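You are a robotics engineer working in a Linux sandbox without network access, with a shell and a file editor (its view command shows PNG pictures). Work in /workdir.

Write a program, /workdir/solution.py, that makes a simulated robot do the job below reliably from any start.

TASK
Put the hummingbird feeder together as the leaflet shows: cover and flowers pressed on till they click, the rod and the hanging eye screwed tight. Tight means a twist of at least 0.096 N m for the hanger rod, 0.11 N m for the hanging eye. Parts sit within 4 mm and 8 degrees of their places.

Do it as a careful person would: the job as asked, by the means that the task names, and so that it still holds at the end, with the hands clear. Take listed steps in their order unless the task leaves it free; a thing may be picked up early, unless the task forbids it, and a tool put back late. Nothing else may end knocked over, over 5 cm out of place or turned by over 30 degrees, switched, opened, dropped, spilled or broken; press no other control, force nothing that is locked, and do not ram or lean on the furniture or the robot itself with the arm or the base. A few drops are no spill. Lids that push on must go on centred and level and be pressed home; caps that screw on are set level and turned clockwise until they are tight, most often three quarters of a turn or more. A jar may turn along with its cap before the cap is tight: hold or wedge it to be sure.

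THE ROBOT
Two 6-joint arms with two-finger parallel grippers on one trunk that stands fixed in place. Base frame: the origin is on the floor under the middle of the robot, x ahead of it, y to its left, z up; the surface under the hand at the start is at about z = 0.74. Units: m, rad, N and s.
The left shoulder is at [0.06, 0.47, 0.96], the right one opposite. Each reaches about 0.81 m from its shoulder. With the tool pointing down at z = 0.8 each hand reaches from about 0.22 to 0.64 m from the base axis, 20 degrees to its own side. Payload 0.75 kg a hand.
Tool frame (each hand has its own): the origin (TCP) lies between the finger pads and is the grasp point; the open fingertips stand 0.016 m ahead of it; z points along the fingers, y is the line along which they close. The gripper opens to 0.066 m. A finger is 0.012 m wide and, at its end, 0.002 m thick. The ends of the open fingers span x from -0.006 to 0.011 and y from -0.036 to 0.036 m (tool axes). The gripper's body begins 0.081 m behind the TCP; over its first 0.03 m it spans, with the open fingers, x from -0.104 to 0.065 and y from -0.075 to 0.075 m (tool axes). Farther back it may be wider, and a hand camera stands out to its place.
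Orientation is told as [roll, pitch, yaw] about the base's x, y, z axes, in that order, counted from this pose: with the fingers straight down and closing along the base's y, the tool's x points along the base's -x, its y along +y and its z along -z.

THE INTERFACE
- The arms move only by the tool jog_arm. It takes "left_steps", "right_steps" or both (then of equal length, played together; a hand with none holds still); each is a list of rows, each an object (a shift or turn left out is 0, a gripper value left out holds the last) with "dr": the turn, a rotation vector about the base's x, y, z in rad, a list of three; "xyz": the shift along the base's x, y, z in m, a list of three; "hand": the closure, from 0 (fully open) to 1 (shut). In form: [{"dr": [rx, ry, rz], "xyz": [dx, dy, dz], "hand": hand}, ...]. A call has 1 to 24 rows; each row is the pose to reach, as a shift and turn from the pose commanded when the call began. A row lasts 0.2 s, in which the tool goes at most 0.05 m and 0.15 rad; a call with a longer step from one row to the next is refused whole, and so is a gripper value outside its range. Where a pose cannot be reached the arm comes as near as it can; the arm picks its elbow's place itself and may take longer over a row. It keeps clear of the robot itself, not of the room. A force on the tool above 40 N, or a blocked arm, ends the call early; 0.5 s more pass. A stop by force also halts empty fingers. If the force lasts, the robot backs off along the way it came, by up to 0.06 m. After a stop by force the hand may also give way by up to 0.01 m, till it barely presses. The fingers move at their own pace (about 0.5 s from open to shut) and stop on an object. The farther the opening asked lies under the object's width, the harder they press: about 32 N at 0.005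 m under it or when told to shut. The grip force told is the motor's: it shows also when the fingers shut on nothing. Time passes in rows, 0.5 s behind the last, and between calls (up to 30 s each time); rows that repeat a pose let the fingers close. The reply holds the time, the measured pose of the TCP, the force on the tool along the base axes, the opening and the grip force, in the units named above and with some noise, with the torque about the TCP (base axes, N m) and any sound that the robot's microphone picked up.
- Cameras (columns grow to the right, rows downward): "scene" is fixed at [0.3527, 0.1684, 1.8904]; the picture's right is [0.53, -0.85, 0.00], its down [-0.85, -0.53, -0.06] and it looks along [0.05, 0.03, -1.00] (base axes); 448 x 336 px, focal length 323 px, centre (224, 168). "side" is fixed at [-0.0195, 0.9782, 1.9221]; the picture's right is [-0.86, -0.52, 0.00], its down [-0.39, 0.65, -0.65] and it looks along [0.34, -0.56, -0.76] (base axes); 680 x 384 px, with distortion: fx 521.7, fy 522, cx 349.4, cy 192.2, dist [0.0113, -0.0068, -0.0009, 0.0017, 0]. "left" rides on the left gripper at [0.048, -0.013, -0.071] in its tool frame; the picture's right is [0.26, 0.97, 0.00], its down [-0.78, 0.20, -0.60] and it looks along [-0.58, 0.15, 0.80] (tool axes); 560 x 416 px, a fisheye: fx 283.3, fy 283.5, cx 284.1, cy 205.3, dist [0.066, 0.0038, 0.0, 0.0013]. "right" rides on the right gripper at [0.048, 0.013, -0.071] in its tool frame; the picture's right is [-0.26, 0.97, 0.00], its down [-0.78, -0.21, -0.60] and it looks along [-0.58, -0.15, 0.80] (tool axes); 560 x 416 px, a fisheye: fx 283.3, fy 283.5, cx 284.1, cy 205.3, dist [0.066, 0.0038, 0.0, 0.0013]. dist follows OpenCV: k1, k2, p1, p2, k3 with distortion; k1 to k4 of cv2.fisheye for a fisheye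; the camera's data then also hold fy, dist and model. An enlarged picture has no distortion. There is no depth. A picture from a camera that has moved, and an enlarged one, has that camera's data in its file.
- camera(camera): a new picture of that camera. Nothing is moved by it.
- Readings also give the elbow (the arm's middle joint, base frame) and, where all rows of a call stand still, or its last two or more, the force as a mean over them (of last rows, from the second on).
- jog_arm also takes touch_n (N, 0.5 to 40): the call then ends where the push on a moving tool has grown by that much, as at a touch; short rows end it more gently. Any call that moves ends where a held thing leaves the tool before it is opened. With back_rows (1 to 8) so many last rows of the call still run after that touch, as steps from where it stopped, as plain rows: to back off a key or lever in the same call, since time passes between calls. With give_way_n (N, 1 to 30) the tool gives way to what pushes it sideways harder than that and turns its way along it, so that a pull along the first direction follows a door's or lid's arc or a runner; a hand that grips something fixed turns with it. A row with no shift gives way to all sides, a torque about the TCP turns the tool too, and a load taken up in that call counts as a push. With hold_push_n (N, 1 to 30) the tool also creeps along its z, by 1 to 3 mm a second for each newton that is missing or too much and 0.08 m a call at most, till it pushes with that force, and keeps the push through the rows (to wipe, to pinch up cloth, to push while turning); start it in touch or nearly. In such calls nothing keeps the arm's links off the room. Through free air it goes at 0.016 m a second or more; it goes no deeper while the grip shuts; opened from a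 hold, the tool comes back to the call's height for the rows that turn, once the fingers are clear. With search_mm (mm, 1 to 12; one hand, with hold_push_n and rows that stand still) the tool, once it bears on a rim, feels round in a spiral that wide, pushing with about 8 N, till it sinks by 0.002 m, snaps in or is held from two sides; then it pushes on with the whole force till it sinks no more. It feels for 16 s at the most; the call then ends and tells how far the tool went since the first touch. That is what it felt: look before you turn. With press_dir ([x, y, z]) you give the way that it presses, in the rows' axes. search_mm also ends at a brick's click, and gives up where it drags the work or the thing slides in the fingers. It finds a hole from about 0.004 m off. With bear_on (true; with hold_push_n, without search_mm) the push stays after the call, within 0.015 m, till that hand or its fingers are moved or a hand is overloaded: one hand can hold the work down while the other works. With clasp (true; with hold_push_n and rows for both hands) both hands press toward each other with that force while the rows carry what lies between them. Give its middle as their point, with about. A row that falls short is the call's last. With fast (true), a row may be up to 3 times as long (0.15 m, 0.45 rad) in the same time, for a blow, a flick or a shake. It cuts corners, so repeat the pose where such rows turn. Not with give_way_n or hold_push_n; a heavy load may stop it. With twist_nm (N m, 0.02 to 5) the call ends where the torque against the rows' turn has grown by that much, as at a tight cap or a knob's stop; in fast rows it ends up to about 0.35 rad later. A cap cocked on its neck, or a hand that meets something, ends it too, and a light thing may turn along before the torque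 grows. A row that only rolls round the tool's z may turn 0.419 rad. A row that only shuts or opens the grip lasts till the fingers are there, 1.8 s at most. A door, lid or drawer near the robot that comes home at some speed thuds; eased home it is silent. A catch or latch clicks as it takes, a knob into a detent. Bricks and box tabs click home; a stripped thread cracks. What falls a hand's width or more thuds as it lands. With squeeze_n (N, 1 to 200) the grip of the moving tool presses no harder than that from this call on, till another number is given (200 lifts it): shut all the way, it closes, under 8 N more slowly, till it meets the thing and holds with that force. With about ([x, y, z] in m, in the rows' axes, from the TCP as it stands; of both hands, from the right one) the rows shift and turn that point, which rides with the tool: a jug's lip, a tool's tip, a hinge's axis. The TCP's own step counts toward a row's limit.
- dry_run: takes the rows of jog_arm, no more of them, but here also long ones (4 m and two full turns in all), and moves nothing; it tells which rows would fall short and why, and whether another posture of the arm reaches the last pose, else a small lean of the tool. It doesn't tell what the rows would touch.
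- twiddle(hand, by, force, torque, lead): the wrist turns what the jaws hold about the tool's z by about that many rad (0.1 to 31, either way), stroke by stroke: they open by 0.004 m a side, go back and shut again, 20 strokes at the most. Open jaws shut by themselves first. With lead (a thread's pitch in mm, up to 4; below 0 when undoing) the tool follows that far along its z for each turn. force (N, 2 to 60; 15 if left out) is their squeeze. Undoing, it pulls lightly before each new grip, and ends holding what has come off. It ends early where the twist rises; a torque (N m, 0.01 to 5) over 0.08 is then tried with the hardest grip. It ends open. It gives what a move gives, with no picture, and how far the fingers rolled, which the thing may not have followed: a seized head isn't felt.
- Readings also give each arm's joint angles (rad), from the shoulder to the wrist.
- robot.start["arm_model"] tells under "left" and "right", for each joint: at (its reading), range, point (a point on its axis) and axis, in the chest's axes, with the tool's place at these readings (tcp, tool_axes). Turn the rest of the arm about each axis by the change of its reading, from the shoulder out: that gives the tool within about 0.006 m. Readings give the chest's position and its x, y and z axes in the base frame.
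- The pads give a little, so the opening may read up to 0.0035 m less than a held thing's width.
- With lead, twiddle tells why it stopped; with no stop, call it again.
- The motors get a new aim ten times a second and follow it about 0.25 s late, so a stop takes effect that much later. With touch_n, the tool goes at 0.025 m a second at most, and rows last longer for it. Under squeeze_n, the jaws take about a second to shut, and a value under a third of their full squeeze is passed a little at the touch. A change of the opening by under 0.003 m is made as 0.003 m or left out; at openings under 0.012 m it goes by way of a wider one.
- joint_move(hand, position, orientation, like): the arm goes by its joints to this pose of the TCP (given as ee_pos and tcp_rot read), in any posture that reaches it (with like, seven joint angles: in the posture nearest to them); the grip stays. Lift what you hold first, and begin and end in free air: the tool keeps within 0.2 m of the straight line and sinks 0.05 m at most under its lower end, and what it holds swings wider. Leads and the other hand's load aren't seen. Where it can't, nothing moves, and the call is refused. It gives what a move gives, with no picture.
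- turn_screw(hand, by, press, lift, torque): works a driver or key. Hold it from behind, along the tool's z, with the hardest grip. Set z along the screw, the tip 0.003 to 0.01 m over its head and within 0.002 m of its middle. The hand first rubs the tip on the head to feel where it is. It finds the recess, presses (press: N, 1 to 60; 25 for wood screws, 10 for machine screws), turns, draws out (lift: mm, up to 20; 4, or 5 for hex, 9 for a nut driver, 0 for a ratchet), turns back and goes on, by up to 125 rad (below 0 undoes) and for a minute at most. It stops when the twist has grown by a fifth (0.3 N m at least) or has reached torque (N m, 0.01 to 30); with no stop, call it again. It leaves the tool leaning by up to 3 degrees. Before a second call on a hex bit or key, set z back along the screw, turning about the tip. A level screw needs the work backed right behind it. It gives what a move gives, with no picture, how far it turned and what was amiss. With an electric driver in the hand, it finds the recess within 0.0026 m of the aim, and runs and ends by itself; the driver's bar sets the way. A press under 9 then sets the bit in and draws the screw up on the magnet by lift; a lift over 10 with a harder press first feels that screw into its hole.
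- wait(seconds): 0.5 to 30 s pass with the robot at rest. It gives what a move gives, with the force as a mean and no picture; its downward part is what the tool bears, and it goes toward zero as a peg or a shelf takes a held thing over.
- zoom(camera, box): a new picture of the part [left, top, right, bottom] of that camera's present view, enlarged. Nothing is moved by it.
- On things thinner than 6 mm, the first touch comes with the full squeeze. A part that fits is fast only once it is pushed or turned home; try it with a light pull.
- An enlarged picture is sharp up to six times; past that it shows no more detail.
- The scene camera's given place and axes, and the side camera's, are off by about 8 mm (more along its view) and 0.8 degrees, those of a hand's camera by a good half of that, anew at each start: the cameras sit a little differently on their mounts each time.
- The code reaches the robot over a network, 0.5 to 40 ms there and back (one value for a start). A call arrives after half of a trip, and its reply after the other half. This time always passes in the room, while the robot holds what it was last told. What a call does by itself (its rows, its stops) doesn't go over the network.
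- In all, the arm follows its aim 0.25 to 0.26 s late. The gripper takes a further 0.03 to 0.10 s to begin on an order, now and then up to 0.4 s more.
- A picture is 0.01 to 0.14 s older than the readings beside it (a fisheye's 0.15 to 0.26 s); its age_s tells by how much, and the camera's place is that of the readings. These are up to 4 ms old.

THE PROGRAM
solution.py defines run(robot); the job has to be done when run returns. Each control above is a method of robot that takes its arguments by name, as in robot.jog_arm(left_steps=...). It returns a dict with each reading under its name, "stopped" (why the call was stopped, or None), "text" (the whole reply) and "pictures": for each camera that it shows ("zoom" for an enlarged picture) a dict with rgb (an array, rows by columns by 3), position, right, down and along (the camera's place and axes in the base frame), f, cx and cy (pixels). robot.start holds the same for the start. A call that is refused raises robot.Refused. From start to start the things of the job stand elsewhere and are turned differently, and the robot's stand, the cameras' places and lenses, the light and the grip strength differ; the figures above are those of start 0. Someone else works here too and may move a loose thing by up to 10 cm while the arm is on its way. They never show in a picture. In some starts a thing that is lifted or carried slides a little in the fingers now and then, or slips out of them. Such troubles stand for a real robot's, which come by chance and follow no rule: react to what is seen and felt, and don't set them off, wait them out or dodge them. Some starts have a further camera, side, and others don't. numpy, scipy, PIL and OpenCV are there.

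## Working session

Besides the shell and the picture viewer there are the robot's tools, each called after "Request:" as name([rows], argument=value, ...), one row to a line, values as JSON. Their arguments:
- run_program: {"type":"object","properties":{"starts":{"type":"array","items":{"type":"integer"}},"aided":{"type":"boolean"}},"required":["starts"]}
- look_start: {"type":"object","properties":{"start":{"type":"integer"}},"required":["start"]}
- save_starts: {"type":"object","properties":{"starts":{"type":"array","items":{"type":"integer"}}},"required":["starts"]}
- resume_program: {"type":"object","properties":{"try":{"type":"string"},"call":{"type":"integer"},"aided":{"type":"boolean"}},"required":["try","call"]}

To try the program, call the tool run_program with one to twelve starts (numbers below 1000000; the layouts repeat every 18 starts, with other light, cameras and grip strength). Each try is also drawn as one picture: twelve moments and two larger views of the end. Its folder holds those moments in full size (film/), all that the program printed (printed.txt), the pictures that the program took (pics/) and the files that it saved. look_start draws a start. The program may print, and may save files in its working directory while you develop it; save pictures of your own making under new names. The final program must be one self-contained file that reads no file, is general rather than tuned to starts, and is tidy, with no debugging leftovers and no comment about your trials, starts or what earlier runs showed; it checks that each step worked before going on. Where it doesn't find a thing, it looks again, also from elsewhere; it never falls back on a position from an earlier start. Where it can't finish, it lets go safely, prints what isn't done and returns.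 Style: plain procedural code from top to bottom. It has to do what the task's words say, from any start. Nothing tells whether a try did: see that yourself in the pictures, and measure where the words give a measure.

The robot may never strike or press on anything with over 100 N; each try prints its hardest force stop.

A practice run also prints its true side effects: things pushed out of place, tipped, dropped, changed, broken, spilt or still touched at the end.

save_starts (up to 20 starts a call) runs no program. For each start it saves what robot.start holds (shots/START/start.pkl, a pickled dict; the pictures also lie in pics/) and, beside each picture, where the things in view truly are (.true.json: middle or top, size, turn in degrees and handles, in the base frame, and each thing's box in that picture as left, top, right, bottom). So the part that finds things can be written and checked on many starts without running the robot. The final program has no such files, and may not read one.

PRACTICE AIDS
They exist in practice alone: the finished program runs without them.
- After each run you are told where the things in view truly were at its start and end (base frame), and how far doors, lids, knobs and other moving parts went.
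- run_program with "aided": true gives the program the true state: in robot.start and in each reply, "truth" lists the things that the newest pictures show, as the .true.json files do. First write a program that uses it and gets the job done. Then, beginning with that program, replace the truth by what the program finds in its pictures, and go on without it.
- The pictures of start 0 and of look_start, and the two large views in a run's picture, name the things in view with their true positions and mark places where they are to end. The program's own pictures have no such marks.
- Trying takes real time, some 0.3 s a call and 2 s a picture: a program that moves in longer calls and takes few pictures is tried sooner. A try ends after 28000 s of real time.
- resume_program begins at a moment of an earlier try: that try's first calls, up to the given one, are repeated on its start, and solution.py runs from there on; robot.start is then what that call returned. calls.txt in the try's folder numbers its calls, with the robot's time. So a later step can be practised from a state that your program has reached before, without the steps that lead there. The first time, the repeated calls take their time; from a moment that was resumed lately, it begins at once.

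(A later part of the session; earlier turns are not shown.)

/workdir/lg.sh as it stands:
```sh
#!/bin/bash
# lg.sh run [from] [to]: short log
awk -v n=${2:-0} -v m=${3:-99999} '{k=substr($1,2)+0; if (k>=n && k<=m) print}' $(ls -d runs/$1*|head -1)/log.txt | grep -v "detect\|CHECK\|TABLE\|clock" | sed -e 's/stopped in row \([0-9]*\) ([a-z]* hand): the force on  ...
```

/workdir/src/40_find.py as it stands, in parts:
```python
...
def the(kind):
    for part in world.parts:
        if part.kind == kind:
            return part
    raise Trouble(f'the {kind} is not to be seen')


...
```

```bash
cd /workdir; cat > tb.sh <<'E'
#!/bin/bash
# tb.sh run [lines before]: lines before each distinct trouble
./lg.sh $1 | grep -v "feeder shift\|STEP\|PLAN\|not to be seen" | sed -e 's/ v0[0-9_]*$//; s/stopped in row.*tool; the.*/LEFT/' | grep -B${2:-4} "TROUBLE" | cut -c1-${W:-105}
E
chmod +x tb.sh; ./tb.sh 041_start2 3 | head -22; ./tb.sh 041_start5 7; ./lg.sh 041_start7 125 165 | cut -c1-100
```

```text
[111] SITE [0.37 0.12] 0.095 0.6665298267894694
[111] TAKE bowl left 10.0 [561.76 171.66 757.28]
[116] locate bowl -0.84 [-0.25 0.47 0. ] [ 0. 0. -0.]
[116] TROUBLE stand the bowl in a free place the bowl is not where it was
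--
[139] lower 15.6 [-0.01 1.85 5.68] [0.6, -0.6, 3.3]
[140] lower 5.7 [ 1.55 0.54 -2.02] [-6.5, 5.4, 2.8]
[141] grip [ 1.55 0.15 -2.13] 0.0173 32.8
[143] TROUBLE stand the bowl in a free place the left arm was stopped: LEFT
--
[498] grip [-0.17 -1.67 1.82] 0.0253 32.8
[504] locate flower 0.55 [ 0.32 -0.48 -0.86] [-1.16 -0.1 -0.68]
[504] locate cover 0.07 [1.35 0.6 0.23] [ 0.07 -0.12 0.44]
[504] TROUBLE press a flower in the cover is not where it was
--
[774] locate moat 0.69 [ 0.05 0.16 -6.66] [ 3.41 -1.65 -0.39]
[774] locate cover 0.52 [ 3.91 4.99 -0.06] [ 0.13 0.12 -0. ]
[774] miss [-4.98 -4.48 -2.78]
[783] TROUBLE put the moat on the right hand does not come to rest where it should
--
[812] locate moat 0.36 [ 1.02 -0.77 0. ] [-0.02 0.05 0.06]
[816] lower 14.1 [-0.83 1.03 6.1 ] [5.1, -8.0, -1.4]
[265] press 10 {} [-0.33 0.14 -1.78] None [3.0, -3.8, 12.3] ['heard: snap']
[266] press 1 {} [-0.56 0.67 0.38] None [-2.0, 2.8, 6.1] ['heard: snap']
[280] TAKE flower right -20.0 [ 362.75 -106.93 754.48]
[285] locate flower 0.53 [0.34 0.17 0. ] [ 0. -0. -3.86]
[290] lower 12.3 [ 0.23 -1.52 -0.11] [1.2, 2.1, 2.4]
[291] grip [ 0.33 -1.82 -0.4 ] 0.0253 33.1
[298] locate flower 0.12 [0.22 0.21 0.04] [-0.23 0.13 0.07]
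[298] TROUBLE press a flower in the flower is not where it was
--
[407] z [0.34 0.92 0.09]
[408] press 10 {} [ 0.83 1.13 -1.02] None [5.0, 7.5, 11.9] []
[409] press 15 {} [-0.23 -0.14 -0.11] None [4.6, 8.1, 14.2] []
[410] press 20 {} [-0.18 0.61 -0.49] None [6.2, 11.0, 16.9] []
[411] press 25 {} [ 0.32 0.63 -1.13] None [8.7, 14.2, 22.7] []
[412] press 30 {} [-1.51 -2.66 -7.34] None [6.6, 11.0, 26.6] []
[413] press 1 {} [-0.81 -2.72 -0.07] None [-3.4, -3.6, 10.5] []
[413] TROUBLE press a flower in the flower did not click
[417] TROUBLE press a flower in the right arm was stopped: LEFT
[127] locate bowl 1.0 [ 0.22 0.27 -0.64] [-0.43 -0.88 1.08] v0127_2
[131] lower 10.9 [-1.73 0.42 2.84] [-6.9, 7.0, 7.0]
[136] locate bowl 0.96 [ 0.1 -0.04 -0. ] [ 0.03 -0.04 -0.02] v0136_3
[136] STEP put the ring on
[147] feeder shift [-0.63 -0.04 0. ]
[147] PLAN ring False 0.2015319560080308 left 0.0 None
[147] TAKE ring left 0.0 [439.91 482.2 751.22]
[151] locate ring 0.78 [-0.11 0.11 -0.01] [ 0.08 0.02 -0.04] v0151_4
[156] lower 10.2 [-0.38 -1.11 1.3 ] [1.1, 0.2, 3.1]
[157] grip [-1.48 -0.8 0.4 ] 0.0026 32.6
[162] locate ring 0.49 [ 4.64 -7.68 -3.4 ] [-1.02 0.81 -5.93] v0162_5
[162] locate bowl 0.59 [ 0.3 0.55 -0.07] [0.03 0.05 0.02] v0162_6
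[162] miss [ 5.65 -6.89 18.64]
```

```bash
cd /workdir && ls && wc -l src/*.py && cat src/10_base.py src/20_arm.py src/22_paths.py
```

```text
__pycache__
build.sh
dev
last.sh
lg.sh
look1.py
mont.py
old
pics
runs
shots
solution.py
src
start0
tb.sh
   93 src/10_base.py
  208 src/20_arm.py
   95 src/22_paths.py
  111 src/25_shapes.py
  123 src/30_pictures.py
   90 src/35_fit.py
  162 src/40_find.py
  152 src/50_calib.py
  311 src/60_handle.py
  241 src/70_steps.py
   69 src/80_run.py
 1655 total
"""Put the hummingbird feeder together: ring, cover, flowers, rod, moat, hanging eye."""
from contextlib import suppress
from types import SimpleNamespace

import cv2
import numpy as np
from numpy.linalg import inv as inverse
from scipy.spatial.transform import Rotation

SIDES = ('left', 'right')
TABLE = 0.74
TRAY = 0.744
UP = np.array([0.0, 0.0, 1.0])
MM = 0.001

world = SimpleNamespace()


class Trouble(Exception):
    """A step did not work; it may be tried again."""


# ---------------------------------------------------------------- geometry

def unit(v):
    return v / np.maximum(np.linalg.norm(v, axis=-1, keepdims=True), 1e-12)


def turn(vector):
    return cv2.Rodrigues(np.array(vector, float))[0]


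def turn_vector(R):
    return Rotation.from_matrix(R).as_rotvec()


def frame(R=None, p=(0, 0, 0)):
    T = np.eye(4)
    T[:3, 3] = p
    if R is not None:
        T[:3, :3] = R
    return T


def apply(T, points):
    return np.asarray(points) @ T[:3, :3].T + T[:3, 3]


def shifted(T, shift):
    return frame(T[:3, :3], T[:3, 3] + shift)


def twist(x):
    """The pose given by a rotation vector and a shift."""
    return frame(turn(x[:3]), x[3:])


def twist_jacobian(pose_of, x):
    """How pose_of(x) turns about the origin and shifts with each element of x."""
    back = inverse(pose_of(x))
    columns = []
    for step in np.eye(len(x)) * 1e-6:
        D = pose_of(x + step) @ back
        columns.append([D[2, 1], D[0, 2], D[1, 0], *D[:3, 3]])
    return np.array(columns).T / 1e-6


def between(A, B, share):
    spin = turn_vector(B[:3, :3] @ A[:3, :3].T)
    return frame(turn(spin * share) @ A[:3, :3], A[:3, 3] + (B[:3, 3] - A[:3, 3]) * share)


def turn_between(A, B):
    return np.linalg.norm(turn_vector(B[:3, :3] @ A[:3, :3].T))


def heading(angle):
    return np.array([np.cos(angle), np.sin(angle), 0.0])


def angle_between(a, b):
    return np.arccos(np.clip(unit(a) @ unit(b), -1, 1))


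def gap(a, b):
    """The level distance between two points."""
    return np.hypot(a[0] - b[0], a[1] - b[1])


def tool_axes(yaw, lean=0.0):
    """Fingers down with the camera behind them as seen along yaw; the tips lean on along yaw."""
    return turn(UP * yaw) @ turn([0, -lean, 0]) @ np.diag([-1.0, 1.0, -1.0])


# ---------------------------------------------------------------- the arms

JOINT_LOW = np.array([-2.9, -1.6, 0.6, -2.4, 0.18, -2.95])
JOINT_HIGH = np.array([2.9, 1.19, 2.9, 2.4, 2.1, 2.95])
FLANGE = np.array([[0.0, 0.0, 1.0], [0.0, 1.0, 0.0], [-1.0, 0.0, 0.0]])
PLAY = np.array([0.004, 0.02, 0.008, 0.004, 0.004, 0.004])
BACK_OFF = np.array([0.012, 0.04, 0.03, 0.02, 0.03, 0.0])
BACK_OFF_SHARES = (0.5, 1.0, 1.0, 0.6, 0.3, 0.15, 0.0, 0.0, 0.0)
OPEN = 0.066


def call(control, **arguments):
    reply = getattr(world.robot, control)(**arguments)
    if 'left_ee_pos' in reply:
        world.reading = reply
    world.heard += [line for line in reply['text'].splitlines() if line.startswith('heard')]
    return reply


def describe_arm(start, side):
    """Link lengths from the robot's own model; errors holds joint zeros, stand and camera mount."""
    model = start['arm_model'][side]
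    shoulder, elbow, wrist = np.array(model['point'])[[1, 3, 5]]
    upper = elbow - shoulder
    bend = np.arctan2(upper @ np.cross(model['axis'][1], UP), upper[2]) - model['at'][1]
    return SimpleNamespace(
        shoulder=shoulder + start['chest position'], upper=np.linalg.norm(upper), bend=bend,
        fore=np.linalg.norm(wrist - elbow), hand=np.linalg.norm(model['tcp'] - wrist),
        mount=inverse(read_pose(side)) @ told_pose(start['pictures'][side]), errors=np.zeros(18),
        play=PLAY.copy(), lead=np.zeros(6), parked=False, load=None)


def forward(side, q):
    arm = world.arms[side]
    swing = turn(UP * q[0])
    elbow = arm.shoulder + swing @ turn([0, q[1] + arm.bend, 0]) @ UP * arm.upper
    fore = swing @ turn([0, q[1] + q[2] - np.pi / 2, 0])
    R = fore @ turn([q[3], 0, 0]) @ turn([0, q[4], 0]) @ turn([q[5], 0, 0]) @ FLANGE
    return frame(R, elbow + fore[:, 0] * arm.fore + R[:, 2] * arm.hand)


def backward(side, T):
    """The joint angles, elbow up, for a pose of the tool; a pose too far gives the stretched arm."""
    arm = world.arms[side]
    w = T[:3, 3] - T[:3, 2] * arm.hand - arm.shoulder
    out, far = np.hypot(w[0], w[1]), np.linalg.norm(w)
    cosine = (arm.upper ** 2 + far ** 2 - arm.fore ** 2) / (2 * arm.upper * far)
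    upper = np.arctan2(out, w[2]) - np.arccos(np.clip(cosine, -1, 1))
    pitch = np.arctan2(arm.upper * np.cos(upper) - w[2], out - arm.upper * np.sin(upper))
    swing, lift = np.arctan2(w[1], w[0]), upper - arm.bend
    M = (turn(UP * swing) @ turn([0, pitch, 0])).T @ T[:3, :3] @ FLANGE.T
    return np.array([swing, lift, pitch - lift + np.pi / 2, np.arctan2(M[1, 0], -M[2, 0]),
                     np.arccos(np.clip(M[0, 0], -1, 1)), np.arctan2(M[0, 1], M[0, 2])])


def stand(side, errors):
    shoulder = frame(None, world.arms[side].shoulder)
    return shoulder @ twist(errors[6:12]) @ inverse(shoulder)


def true_tool(side, q, errors=None):
    errors = world.arms[side].errors if errors is None else errors
    return stand(side, errors) @ forward(side, q + errors[:6])


def true_camera(side, q, errors=None):
    errors = world.arms[side].errors if errors is None else errors
    return true_tool(side, q, errors) @ world.arms[side].mount @ twist(errors[12:])


def joints_for(side, T):
    """The joint readings at which the tool truly has the pose T."""
    errors = world.arms[side].errors
    return backward(side, inverse(stand(side, errors)) @ T) - errors[:6]


def within_limits(q):
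    return bool(np.all(q > JOINT_LOW) and np.all(q < JOINT_HIGH))


def read_pose(side):
    R = Rotation.from_euler('xyz', world.reading[side + '_tcp_rot']).as_matrix()
    return frame(R @ tool_axes(0.0), world.reading[side + '_ee_pos'])


def joints(side):
    return backward(side, read_pose(side))


def tool(side):
    return true_tool(side, joints(side))


def opening(side):
    return world.reading[side + '_finger_gap']


def rows_between(start, poses):
    return [dict(xyz=(T[:3, 3] - start[:3, 3]).tolist(), dr=turn_vector(T[:3, :3] @ start[:3, :3].T).tolist())
            for T in poses]


def aims_along(side, path):
    """What to tell the joints so that they run along path: each has to be led by its play."""
    arm = world.arms[side]
    here = anchor = joints(side)
    lead, aims = arm.lead, []
    for q in path:
        moved = np.abs(q - anchor) > 0.0015
        new = np.where(moved, np.sign(q - anchor) * arm.play, lead)
        if np.abs(new - lead).max() > 0.012:
            aims.append(here + new)
        aims.append(q + new)
        here, lead, anchor = q, new, np.where(moved, q, anchor)
    return aims, lead


def follow(side, path, **options):
    """Run through a list of joint readings; gives the reason if the robot stopped early."""
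    arm = world.arms[side]
    aims, lead = aims_along(side, path)
    poses = [forward(side, arm.command)]
    for q in aims:
        start, end = poses[-1], forward(side, q)
        count = int(max(np.linalg.norm(end[:3, 3] - start[:3, 3]) / 0.048, turn_between(start, end) / 0.145)) + 1
        poses += [between(start, end, (k + 1) / count) for k in range(count)]
    moved = np.abs(np.array(path) - joints(side)).max(axis=0) > 0.01
    turned_back = (arm.lead * lead < 0) & (np.abs(path[-1] - joints(side)).max() < 0.3)
    arm.parked = False
    for first in range(0, len(poses) - 1, 24):
        rows = rows_between(poses[first], poses[first + 1:first + 25])
        stopped = call('jog_arm', **{side + '_steps': rows}, **options)['stopped']
        if stopped:
            arm.lead = lead * ('as far along' in stopped)
            arm.command = joints(side) + arm.lead
            return stopped
    arm.play += turned_back * np.clip(0.15 * np.sign(lead) * (path[-1] - joints(side)), -0.2 * PLAY, 0.2 * PLAY)
    arm.play = np.clip(arm.play, 0.4 * PLAY, 2 * PLAY)
    arm.lead = np.sign(lead) * arm.play
    arm.command = np.where(moved, joints(side) + arm.lead, aims[-1])
    return None


def push(side, rows, force, **options):
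    """Play rows while the hand pushes down; the soft joints are driven so that the push has no sideways part."""
    arm, q = world.arms[side], joints(side)
    J = np.array([(forward(side, q + step) - forward(side, q))[:3, 3] for step in np.eye(6) * 1e-6]).T
    way = -UP if 'search_mm' in options else -unit(J @ J[2] * 1e12)
    reply = call('jog_arm', **{side + '_steps': rows}, hold_push_n=max(1, force * -way[2]), press_dir=way.tolist(), **options)
    arm.command = joints(side) + arm.lead
    return reply


def check_free(side, stopped):
    if stopped:
        raise Trouble(f'the {side} arm was stopped: {stopped}')


def eased(side, joints_at, stride):
    """Points of the path joints_at(0..1) that start and end gently and fit into rows."""
    fine = [forward(side, joints_at(share)) for share in np.linspace(0, 1, 13)]
    need = max(max(np.linalg.norm(b[:3, 3] - a[:3, 3]) / stride, turn_between(a, b) / 0.13)
               for a, b in zip(fine, fine[1:]))
    count = int(need * 12) + 3
    speed = np.minimum(1.0, np.minimum(np.arange(1, count + 1), np.arange(count, 0, -1)) / 3.0)
    speed = np.r_[speed[:1], speed] if count > 4 else speed
    return [joints_at(share) for share in np.cumsum(speed) / speed.sum()]


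def swing_to(side, goal, stride=0.04):
    """Go to the joint readings goal, each joint turning evenly."""
    start = joints(side)
    check_free(side, follow(side, eased(side, lambda share: start + share * (goal - start), stride) + [goal]))


def line_to(side, goal, stride=0.02, **options):
    """Go straight to the true pose goal; gives the reason if the robot stopped early."""
    start = tool(side)
    return follow(side, eased(side, lambda share: joints_for(side, between(start, goal, share)), stride), **options)


def settle(side, goal, tolerance):
    """Come to rest at goal from above, so that each joint's friction is taken up for going down."""
    q = joints_for(side, goal)
    way = np.sign(joints_for(side, shifted(goal, -0.01 * UP)) - q)
    way[[0, 1, 3]] = -1, 1, way[3] if abs(q[3]) > 0.15 else -1

    def come_to(aim):
        check_free(side, follow(side, [aim - way * BACK_OFF * share for share in BACK_OFF_SHARES]))
        return np.linalg.norm((tool(side)[:3, 3] - goal[:3, 3]) * (1, 1, 0.3))

    if np.linalg.norm(tool(side)[:3, 3] - goal[:3, 3]) > 0.008:
        come_to(joints_for(side, shifted(goal, 0.012 * UP)))
    miss = come_to(q)
    for count in range(8):
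        if miss < tolerance * (1 + 0.15 * count):
            return
        miss = come_to((q + joints(side)) / 2)
    if miss > 0.003:
        raise Trouble(f'the {side} hand does not come to rest where it should')


def set_opening(side, width, squeeze=200):
    closure = float(np.clip(1 - width / OPEN, 0, 1))
    call('jog_arm', **{side + '_steps': [dict(hand=closure)]}, squeeze_n=squeeze)



# ---------------------------------------------------------------- keeping clear of things

TIP, TIP_HALF = np.array([0.002, 0.0, 0.0155]), 0.0075
BLOCKS = np.array([[[-0.030, -0.077, -0.115], [0.030, 0.077, -0.072]],
                   [[0.030, -0.028, -0.105], [0.070, 0.028, -0.062]],
                   [[-0.108, -0.030, -0.140], [-0.030, 0.030, -0.085]],
                   [[-0.050, -0.050, -0.240], [0.050, 0.050, -0.115]]])


def corners(low, high):
    return np.array([[x, y, z] for x in (low[0], high[0]) for y in (low[1], high[1]) for z in (low[2], high[2])])


def hand_corners(width):
    """Corners of the hand in the tool's axes; the first eight are the fingertips."""
    half = width / 2
    return np.vstack([corners(TIP - (TIP_HALF, half + 0.003, 0), TIP + (TIP_HALF, half + 0.003, 0)),
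                      corners((-0.030, -half - 0.028, -0.050), (0.030, half + 0.028, -0.050)),
                      *[corners(*block) for block in BLOCKS]])


def hand_distance(points, width):
    """About how far the nearest of the points, in the tool's axes, is from the hand."""
    x, y, z = np.abs(points[:, 0] - TIP[0]), np.abs(points[:, 1]) - width / 2, points[:, 2]
    back = np.clip(TIP[2] - z, 0, 0.066)
    fingers = np.max([z - TIP[2], -0.075 - z, x - TIP_HALF - 0.36 * back, -y, y - 0.003 - 0.38 * back], axis=0)
    blocks = np.maximum(BLOCKS[:, None, 0] - points, points - BLOCKS[:, None, 1]).max(axis=2)
    return min(fingers.min(), blocks.min())


def obstacles(*spared):
    """Points on everything that stands on the table, but for the spared parts."""
    clouds = [apply(part.pose, KINDS[part.kind].cloud) for part in world.parts
              if not any(part is other for other in spared)]
    return np.vstack(clouds + [world.fixed])


def clearance(T, width, cloud):
    """The room that the hand at pose T has from the table and the cloud."""
    near = cloud[np.linalg.norm(cloud - apply(T, (0, 0, -0.06)), axis=1) < 0.2]
    heights = apply(T, hand_corners(width))[:, 2]
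    room = min(heights[:8].min() - TABLE, heights[8:].min() - TRAY - 0.004)
    return min(room, hand_distance(apply(inverse(T), near), width)) if len(near) else room


def load_clearance(kind, T, cloud):
    """The room that a carried part at pose T has from the table and the cloud."""
    shape = KINDS[kind]
    points = apply(inverse(T), cloud)
    outside = np.max([np.hypot(points[:, 0], points[:, 1]) - shape.radius, -points[:, 2],
                      points[:, 2] - shape.height], axis=0)
    return min(outside.min(initial=1.0), apply(T, shape.cloud)[:, 2].min() - TRAY)


def raised(side, T, level):
    """T lifted to level, and drawn toward the shoulder where the arm would fall short."""
    arm = world.arms[side]
    T = shifted(T, max(0.0, level - T[2, 3]) * UP)
    wrist = T[:3, 3] - T[:3, 2] * arm.hand - arm.shoulder
    room = np.sqrt((arm.upper + arm.fore - 0.02) ** 2 - wrist[2] ** 2) / np.hypot(wrist[0], wrist[1])
    return shifted(T, wrist * (1, 1, 0) * min(0.0, room - 1))


def travel(side, goal, load=None, margin=0.016):
    """Go to the true pose goal: up as little as clears everything, across, and down."""
    start, cloud, width = tool(side), obstacles(load), opening(side)

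    def room(q):
        T = true_tool(side, q)
        carried = load_clearance(load.kind, T @ load.in_hand, cloud) if load else 1.0
        return min(clearance(T, width, cloud), carried)

    for level in np.arange(min(start[2, 3], goal[2, 3]), 1.12, 0.015):
        high = [raised(side, T, level) for T in (start, goal)]
        first, last = [joints_for(side, T) for T in high]
        if all(room(first + share * (last - first)) > margin for share in np.linspace(0, 1, 17)):
            break
    if high[0][2, 3] > start[2, 3] + 0.004:
        check_free(side, line_to(side, high[0], 0.025))
    swing_to(side, last, 0.025 if load else 0.04)
    if high[1][2, 3] > goal[2, 3] + 0.004:
        check_free(side, line_to(side, goal, 0.025))


def withdraw(side):
    """Take an empty hand up and out of the way of the other arm and of the scene camera."""
    arm = world.arms[side]
    if not arm.parked:
        outward = 0.9 if side == 'left' else -0.9
        if tool(side)[2, 3] < 0.9:
            line_to(side, raised(side, tool(side), 0.92), 0.03)
        travel(side, frame(tool_axes(outward), arm.shoulder + 0.28 * heading(outward) + 0.1 * UP), margin=0.04)
        arm.parked = True
```

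```bash
cd /workdir && cat src/25_shapes.py src/30_pictures.py src/35_fit.py
```

```text
# ---------------------------------------------------------------- the parts' shapes (mm)

def around(radius, height, angles):
    return np.c_[radius * np.cos(angles), radius * np.sin(angles), np.full(len(angles), height)]


def lathe(profile, pose=None, spacing=1.5):
    """Rows of a point and the normals on its two sides, wherever a turned body can show an outline.

    The profile is a list of (radius, height) with the solid on its left."""
    profile = np.array(profile, float)
    along = np.diff(profile, axis=0)
    normals = unit(np.c_[along[:, 1], -along[:, 0]])
    rows = []
    for k, (radius, height) in enumerate(profile[:-1]):
        count = int(np.clip(2 * np.pi * radius / spacing, 24, 200))
        angles = np.arange(count) * 2 * np.pi / count
        if k and along[k - 1, 0] * along[k, 1] > along[k - 1, 1] * along[k, 0]:
            rows.append(np.c_[around(radius, height, angles), around(*normals[k - 1], angles),
                              around(*normals[k], angles)])
        steps = int(np.linalg.norm(along[k]) / spacing + 0.5) if normals[k, 0] > 0.01 else 0
        for share in (np.arange(steps) + 0.5) / max(steps, 1):
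            rows.append(np.c_[around(*(profile[k] + share * along[k]), angles),
                              around(*normals[k], angles - np.pi / count),
                              around(*normals[k], angles + np.pi / count)])
    rows = np.vstack(rows).reshape(-1, 3, 3)
    if pose is not None:
        rows = rows @ pose[:3, :3].T
        rows[:, 0] += pose[:3, 3]
    rows[:, 0] *= MM
    return rows


def hoop(radius, wire, height=0.0):
    angles = np.arange(18) * np.pi / 8
    return np.c_[radius + wire * np.cos(angles), height + wire * np.sin(angles)]


def disc(radius, low, high):
    return [(0, low), (radius, low), (radius, high), (0, high)]


def fifths(radius):
    return [frame(turn(UP * angle), radius * heading(angle)) for angle in np.arange(5) * 2 * np.pi / 5]


def make_kind(colour, radius, height, pieces, solid=(), sheen=0.0):
    """solid holds the slices that hide outlines; a face seen at a cosine under sheen is too pale to measure."""
    rows = np.vstack(pieces)
    cells = np.unique(np.round(rows[:, 0] / (3 * MM)), axis=0, return_index=True)[1]
    return SimpleNamespace(colour=colour, radius=radius * MM, height=height * MM, rows=rows, cloud=rows[cells, 0],
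                           discs=np.reshape(solid, (-1, 4)) * MM, sheen=sheen)


def slices(profile, middle=(0, 0)):
    """Level discs (x, y, z, radius) through a solid turned body."""
    profile = np.array(profile, float)
    points = np.vstack([np.linspace(a, b, int(abs(b[1] - a[1]) / 1.5) + 2) for a, b in zip(profile, profile[1:])])
    return [(*middle[:2], height, radius) for radius, height in np.unique(points, axis=0)]


def make_cover(holes):
    body = [(63, 0), (65.9, 0), (65.9, 7.7), (62.9, 11), (16, 11), (16, 25.3), (14.5, 26.8), (0, 26.8)]
    hole = [(12, 11), (8.4, 11), (8.4, 9.3), (12, 9.3)]
    return make_kind('red', 66, 27, [lathe(body), *[lathe(hole, fifths(44)[k]) for k in holes]], sheen=0.15)


def make_kinds():
    lying = frame(turn([0, np.pi / 2, 0]))
    bowl = [(61.4, 10.8), (65.9, 10.8), (65.9, 12.6), (61.4, 12.6), (61.4, 34), (0, 34)]
    stem = [(0, 0), (7.3, 0), (8, 0.8), (8, 7.5), (10.75, 7.5), (10.9, 16.5)]
    petal = disc(7.55, 20, 21)
    rod = [(0, 0), (2, 0), (3.8, 4), (3.8, 31), (9, 31), (9, 55), (3.8, 55), (3.8, 97.1), (8.8, 97.1), (8.8, 103.6),
           (2.75, 103.6), (2.75, 132), (1.7, 135.3), (0, 135.3)]
    moat = [(0, 0), (23.9, 0), (24.8, 0.7), (25, 20.2), (23.9, 20.9), (0, 20.9)]
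    return dict(
        bowl=make_kind('clear', 66, 34, [lathe(bowl)], slices(bowl)),
        ring=make_kind('red', 95, 14, [
            lathe([(64, 0.4), (66.4, 0.4), (66.4, 13.3), (62.9, 13.3), (62.9, 0.4), (64, 0.4)]),
            lathe(hoop(92, 2.85, 7.3), None, 3),
            *[lathe([(2.4, 70), (2.4, 86)], shifted(pose @ lying, 7.3 * UP)) for pose in fifths(0)]]),
        cover=make_cover(range(5)),
        flower=make_kind('gold', 14, 21, [lathe(stem, None, 0.8), *[lathe(petal, pose, 0.8) for pose in fifths(6.6)]],
                         sum([slices(petal, pose[:3, 3]) for pose in fifths(6.6)], slices(stem)), 0.3),
        rod=make_kind('gold', 9, 135, [lathe(rod)], slices(rod)),
        moat=make_kind('red', 25, 24, [lathe(moat), lathe(disc(7, 20, 24))], slices(moat), 0.15),
        eye=make_kind('gold', 15, 42, [lathe([(0, 0), (8.8, 0), (8.8, 0.3)], None, 0.8), lathe([(8.8, 15.7), (8.8, 16), (0, 16)], None, 0.8),
                                       lathe(hoop(12.3, 2.5), shifted(lying, 27.3 * UP))], slices(disc(8.8, 0, 16))))


KINDS = make_kinds()


def outline(kind, eye, most):
    """Points of the outline seen from eye, and their outward normals, in the part's axes."""
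    rows, discs = KINDS[kind].rows, KINDS[kind].discs
    facing = np.einsum('nkj,nj->nk', rows[:, 1:], unit(eye - rows[:, 0]))
    found = np.flatnonzero((facing.min(axis=1) < 0) & (facing.max(axis=1) > KINDS[kind].sheen))
    points = rows[found, 0]
    normals = unit(np.einsum('nkj,nk->nj', rows[found, 1:], np.abs(facing[found, ::-1])))
    rays = points + 0.15 * MM * normals - eye
    crossing = eye[:2] + rays[:, None, :2] * ((discs[:, 2] - eye[2]) / rays[:, 2:])[:, :, None]
    free = np.flatnonzero(np.all(np.linalg.norm(crossing - discs[:, :2], axis=2) > discs[:, 3], axis=1))
    free = free[np.linspace(0, len(free) - 1, min(most, len(free))).astype(int)]
    return points[free], normals[free]


def middle(part):
    return apply(part.pose, (0, 0, KINDS[part.kind].height / 2))


# ---------------------------------------------------------------- pictures

def told_pose(picture):
    axes = np.array([picture['right'], picture['down'], picture['along']]).T
    return frame(Rotation.from_matrix(axes).as_matrix(), picture['position'])


def pixels(view, X):
    """Where points given in the camera's axes lie in the picture."""
    if view.get('model') == 'fisheye':
        off = np.hypot(X[..., 0], X[..., 1])
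        angle = np.arctan2(off, X[..., 2])
        scale = angle * np.polyval([*view['dist'][::-1], 1], angle ** 2) / np.maximum(off, 1e-12)
    else:
        scale = 1 / np.maximum(X[..., 2], 1e-6)
    focal = np.array([view['f'], view.get('fy', view['f'])])
    return X[..., :2] * scale[..., None] * focal + (view['cx'] - 0.5, view['cy'] - 0.5)


def project(view, points):
    return pixels(view, apply(inverse(view['pose']), points))


def sample(image, places):
    places = places.astype(np.float32)
    return cv2.remap(image, places[..., 0], places[..., 1], cv2.INTER_LINEAR)


def camera_pose(view, errors=None):
    if view['camera'] == 'scene':
        return told_pose(view) @ twist(world.scene_errors if errors is None else errors)
    return true_camera(view['camera'], view['joints'], errors)


def behind_fingers(view, X):
    """Which points, given in a hand camera's axes, its fingers hide."""
    arm, half = world.arms[view['camera']], view['opening'] / 2 + 0.001
    mount = arm.mount @ twist(arm.errors[12:])
    faces = np.array([[0, -1, -0.09, half + 0.001], [0, 1, 0.75, -half - 0.015], [1, 0, 0.2, -0.012], [-1, 0, 0.3, -0.01],
                      [0, 0, 1, -0.0165], [0, 0, -1, -0.06]])
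    hidden = np.zeros(len(X), bool)
    for way in (1, -1):
        near, far = [points * (1, way, 1) @ faces[:, :3].T + faces[:, 3] for points in (mount[:3, 3], apply(mount, X))]
        share = near / (near - far + 1e-12)
        hidden |= np.where(far < near, share, 0).max(axis=1) < np.where(far < near, 1, share).min(axis=1)
    return hidden


def as_view(camera, picture):
    view = dict(picture, camera=camera)
    if camera in SIDES:
        view['joints'] = backward(camera, told_pose(view) @ inverse(world.arms[camera].mount))
        view['opening'] = opening(camera)
    view['pose'] = camera_pose(view)
    return view


def calm_down(camera):
    """A hand camera's picture is older than the readings, so its arm has to be at rest."""
    if camera in SIDES:
        call('wait', seconds=0.5)


def wide_view(camera):
    calm_down(camera)
    return as_view(camera, call('camera', camera=camera)['pictures'][camera])


def close_view(camera, points):
    """An enlarged picture that holds the given points, as far as the camera sees them."""
    calm_down(camera)
    lens = world.lenses[camera]
    pose = camera_pose(dict(lens, camera=camera, joints=joints(camera) if camera in SIDES else None))
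    places = project(dict(lens, pose=pose), points)
    size = np.array(lens['rgb'].shape[1::-1])
    low, high = np.clip(places.min(0), 0, size), np.clip(places.max(0), 0, size)
    half = np.clip((high - low).max() / 2, 45, size.min() / 2)
    middle = np.clip((low + high) / 2, half, size - half)
    box = np.r_[middle - half, middle + half].astype(int).tolist()
    return as_view(camera, call('zoom', camera=camera, box=box)['pictures']['zoom'])


def white_of(rgb):
    """The colour that this camera gives to the cream trays."""
    colours = rgb[::3, ::3].reshape(-1, 3).astype(np.float32)
    return np.median(colours[colours[:, 2] >= np.percentile(colours[:, 2], 90)], axis=0)


def ramp(values, zero, one):
    return np.clip((values - zero) / (one - zero), 0, 1)


def colour_share(colours, colour):
    """From 0 to 1: how much white-balanced colours look like the given material."""
    red, green, blue = np.moveaxis(colours + 0.03, -1, 0)
    if colour == 'red':
        return ramp(green / red, 0.62, 0.46) * ramp(red, 0.14, 0.22) * ramp(blue / green, 0.62, 0.8)
    if colour == 'gold':
        return ramp(blue / green, 0.62, 0.48) * ramp(green / red, 0.45, 0.55) * ramp(red, 0.16, 0.26)
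    if colour == 'clear':
        return ramp(blue / red, 0.72, 0.8) * ramp(red, 0.3, 0.4)
    return ramp(blue / red, 0.85, 0.92) * ramp(red, 0.5, 0.6)


def balanced(view):
    if 'balanced' not in view:
        view['balanced'] = cv2.GaussianBlur(view['rgb'] / world.white[view['camera']], (0, 0), 0.6)
    return view['balanced']


def top_view(views, low, high, height):
    """The pictures laid onto a level plane, one pixel to a millimetre; rows run along x."""
    grid = np.stack(np.meshgrid(*[np.arange(low[k], high[k], MM) for k in (0, 1)], [height], indexing='ij'), -1)
    image = np.zeros(grid.shape[:2] + (3,), np.float32)
    best = np.zeros(grid.shape[:2])
    for view in views:
        places = project(view, grid[:, :, 0])
        inside = np.minimum(places, np.array(view['rgb'].shape[1::-1]) - 1 - places).min(axis=2)
        image[inside > best] = sample(balanced(view), places)[inside > best]
        best = np.maximum(best, inside)
    return image


# ---------------------------------------------------------------- fitting outlines

CONTRAST = dict(red=(1, -1, 0), gold=(0, 1, -1), clear=(-1, 0, 1))
DARK = 0.24
GAMMA = 2.2


def find_edges(view, colour, places, ways, reach):
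    """Search across an outline for the edge of a material: its offset in pixels, and whether it was found."""
    offsets = np.arange(-reach - 3, reach + 3.1, 0.5)
    colours = sample(balanced(view), places[:, None] + ways[:, None] * offsets[:, None])
    share = colour_share(colours, colour)
    tint = np.log(colours + 0.06) @ np.float32(CONTRAST[colour])
    count = len(offsets) - 12

    def mean(values, first, last):
        return sum(values[:, k:k + count] for k in range(first, last)) / (last - first)

    if reach > 3:
        score = mean(share, 1, 6) - mean(share, 7, 12)
        good = score > 0.45
        score = score - 0.25 * np.abs(offsets[6:-6]) / reach
    else:
        step = mean(tint, 2, 6) - mean(tint, 7, 11)
        peak = np.pad((step[:, 1:-1] >= step[:, :-2]) & (step[:, 1:-1] >= step[:, 2:]), ((0, 0), (1, 1)))
        good = peak & (step > (0.05 if colour == 'clear' else 0.12)) & (mean(share, 9, 13) < 0.4)
        score = good * (1 + np.minimum(step, 0.4) - 0.1 * np.abs(offsets[6:-6]))
    if colour == 'red':
        good &= mean(colour_share(colours, 'gold'), 9, 13) < 0.6
    rows, best = np.arange(len(places)), (score + good).argmax(axis=1)
    across = colours[rows[:, None], best[:, None] + np.arange(13)] ** GAMMA
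    inner, outer = across[:, 1:3].mean(axis=1), across[:, 10:12].mean(axis=1)
    change = inner - outer - 0.6 * (inner - outer).mean(axis=1, keepdims=True)
    cover = ((across[:, 2:11] - outer[:, None]) * change[:, None]).sum(axis=2)
    cover /= np.maximum(((inner - outer) * change).sum(axis=1, keepdims=True), 1e-5)
    found = good[rows, best] & (outer.max(axis=1) > DARK ** GAMMA)
    return offsets[best + 6] + 0.5 * (np.clip(cover, 0, 1).sum(axis=1) - 4.5), found


def match(view, kind, pose, reach, camera=None):
    """Lay a part's outline on a picture: how far its edges lie off, and how a twist of the part would move them."""
    seen = inverse(view['pose'] if camera is None else camera) @ pose
    shape = KINDS[kind]
    size = view['f'] * max(shape.radius, shape.height / 3) / np.linalg.norm(seen[:3, 3])
    points, normals = outline(kind, inverse(seen)[:3, 3], int(np.clip(5 * size, 40, 700)))
    X = apply(seen, points)
    places = pixels(view, X)
    ways = (pixels(view, X + 1e-5 * normals @ seen[:3, :3].T) - places) / 1e-5
    keep = (X[:, 2] > 0.02) & np.all((places > 5) & (places < np.array(view['rgb'].shape[1::-1]) - 6), axis=1)
    if view['camera'] in SIDES:
        keep &= ~behind_fingers(view, X)
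    total = max(keep.sum(), 0.3 * len(keep))
    if not keep.any():
        return SimpleNamespace(off=np.zeros(0), effect=np.zeros((0, 6)), total=total, absent=0)
    places, scale, ways = places[keep], np.linalg.norm(ways[keep], axis=1), unit(ways[keep])
    off, found = find_edges(view, shape.colour, places, ways, reach)
    inside = sample(balanced(view), places[:, None] - ways[:, None] * [[2], [5]])
    material = np.max([colour_share(inside, colour) for colour in {shape.colour, 'red', 'gold'}], axis=(0, 2))
    absent = ~found & (material < 0.2) & (inside[:, 0].max(axis=1) > 1.5 * DARK)
    points, normals = apply(pose, points[keep]), normals[keep] @ pose[:3, :3].T
    effect = np.c_[np.cross(points, normals), normals] * scale[:, None]
    return SimpleNamespace(off=off[found], effect=effect[found], total=total, absent=absent.sum(),places=places,found=found,local=apply(inverse(pose),points)[found],normal=(normals@pose[:3,:3])[found],scale=scale[found])


def weights(off, reach):
    return 1 / (1 + (off / (0.25 * reach)) ** 2) / (0.5 * reach) ** 2


def fit(views, kind, pose, spread, reaches, pivot=None):
    """Move a part from pose, as far as spread allows about pivot's axes or its own, until its outline fits.

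    Gives the pose and a score: the share of the outline that is seen, less the share that is plainly not there."""
    x, prior = np.zeros(6), np.diag(np.asarray(spread, float) ** -2)
    pivot = pose if pivot is None else pivot

    def pose_of(y):
        return pivot @ twist(y) @ inverse(pivot) @ pose
    for reach in reaches:
        matches = [match(view, kind, pose_of(x), reach) for view in views]
        off = np.concatenate([m.off for m in matches])
        effect = np.vstack([m.effect for m in matches]) @ twist_jacobian(pose_of, x)
        weight, step = weights(0.3 * off, reach), np.zeros(6)
        for _ in range(5):
            step = np.linalg.solve(effect.T * weight @ effect + prior, effect.T * weight @ off - prior @ x)
            weight = weights(off - effect @ step, reach)
        x = x + step
    confirmed = np.sum(np.abs(off - effect @ step) < 1.0)
    return pose_of(x), (confirmed - sum(m.absent for m in matches)) / max(1, sum(m.total for m in matches))
```

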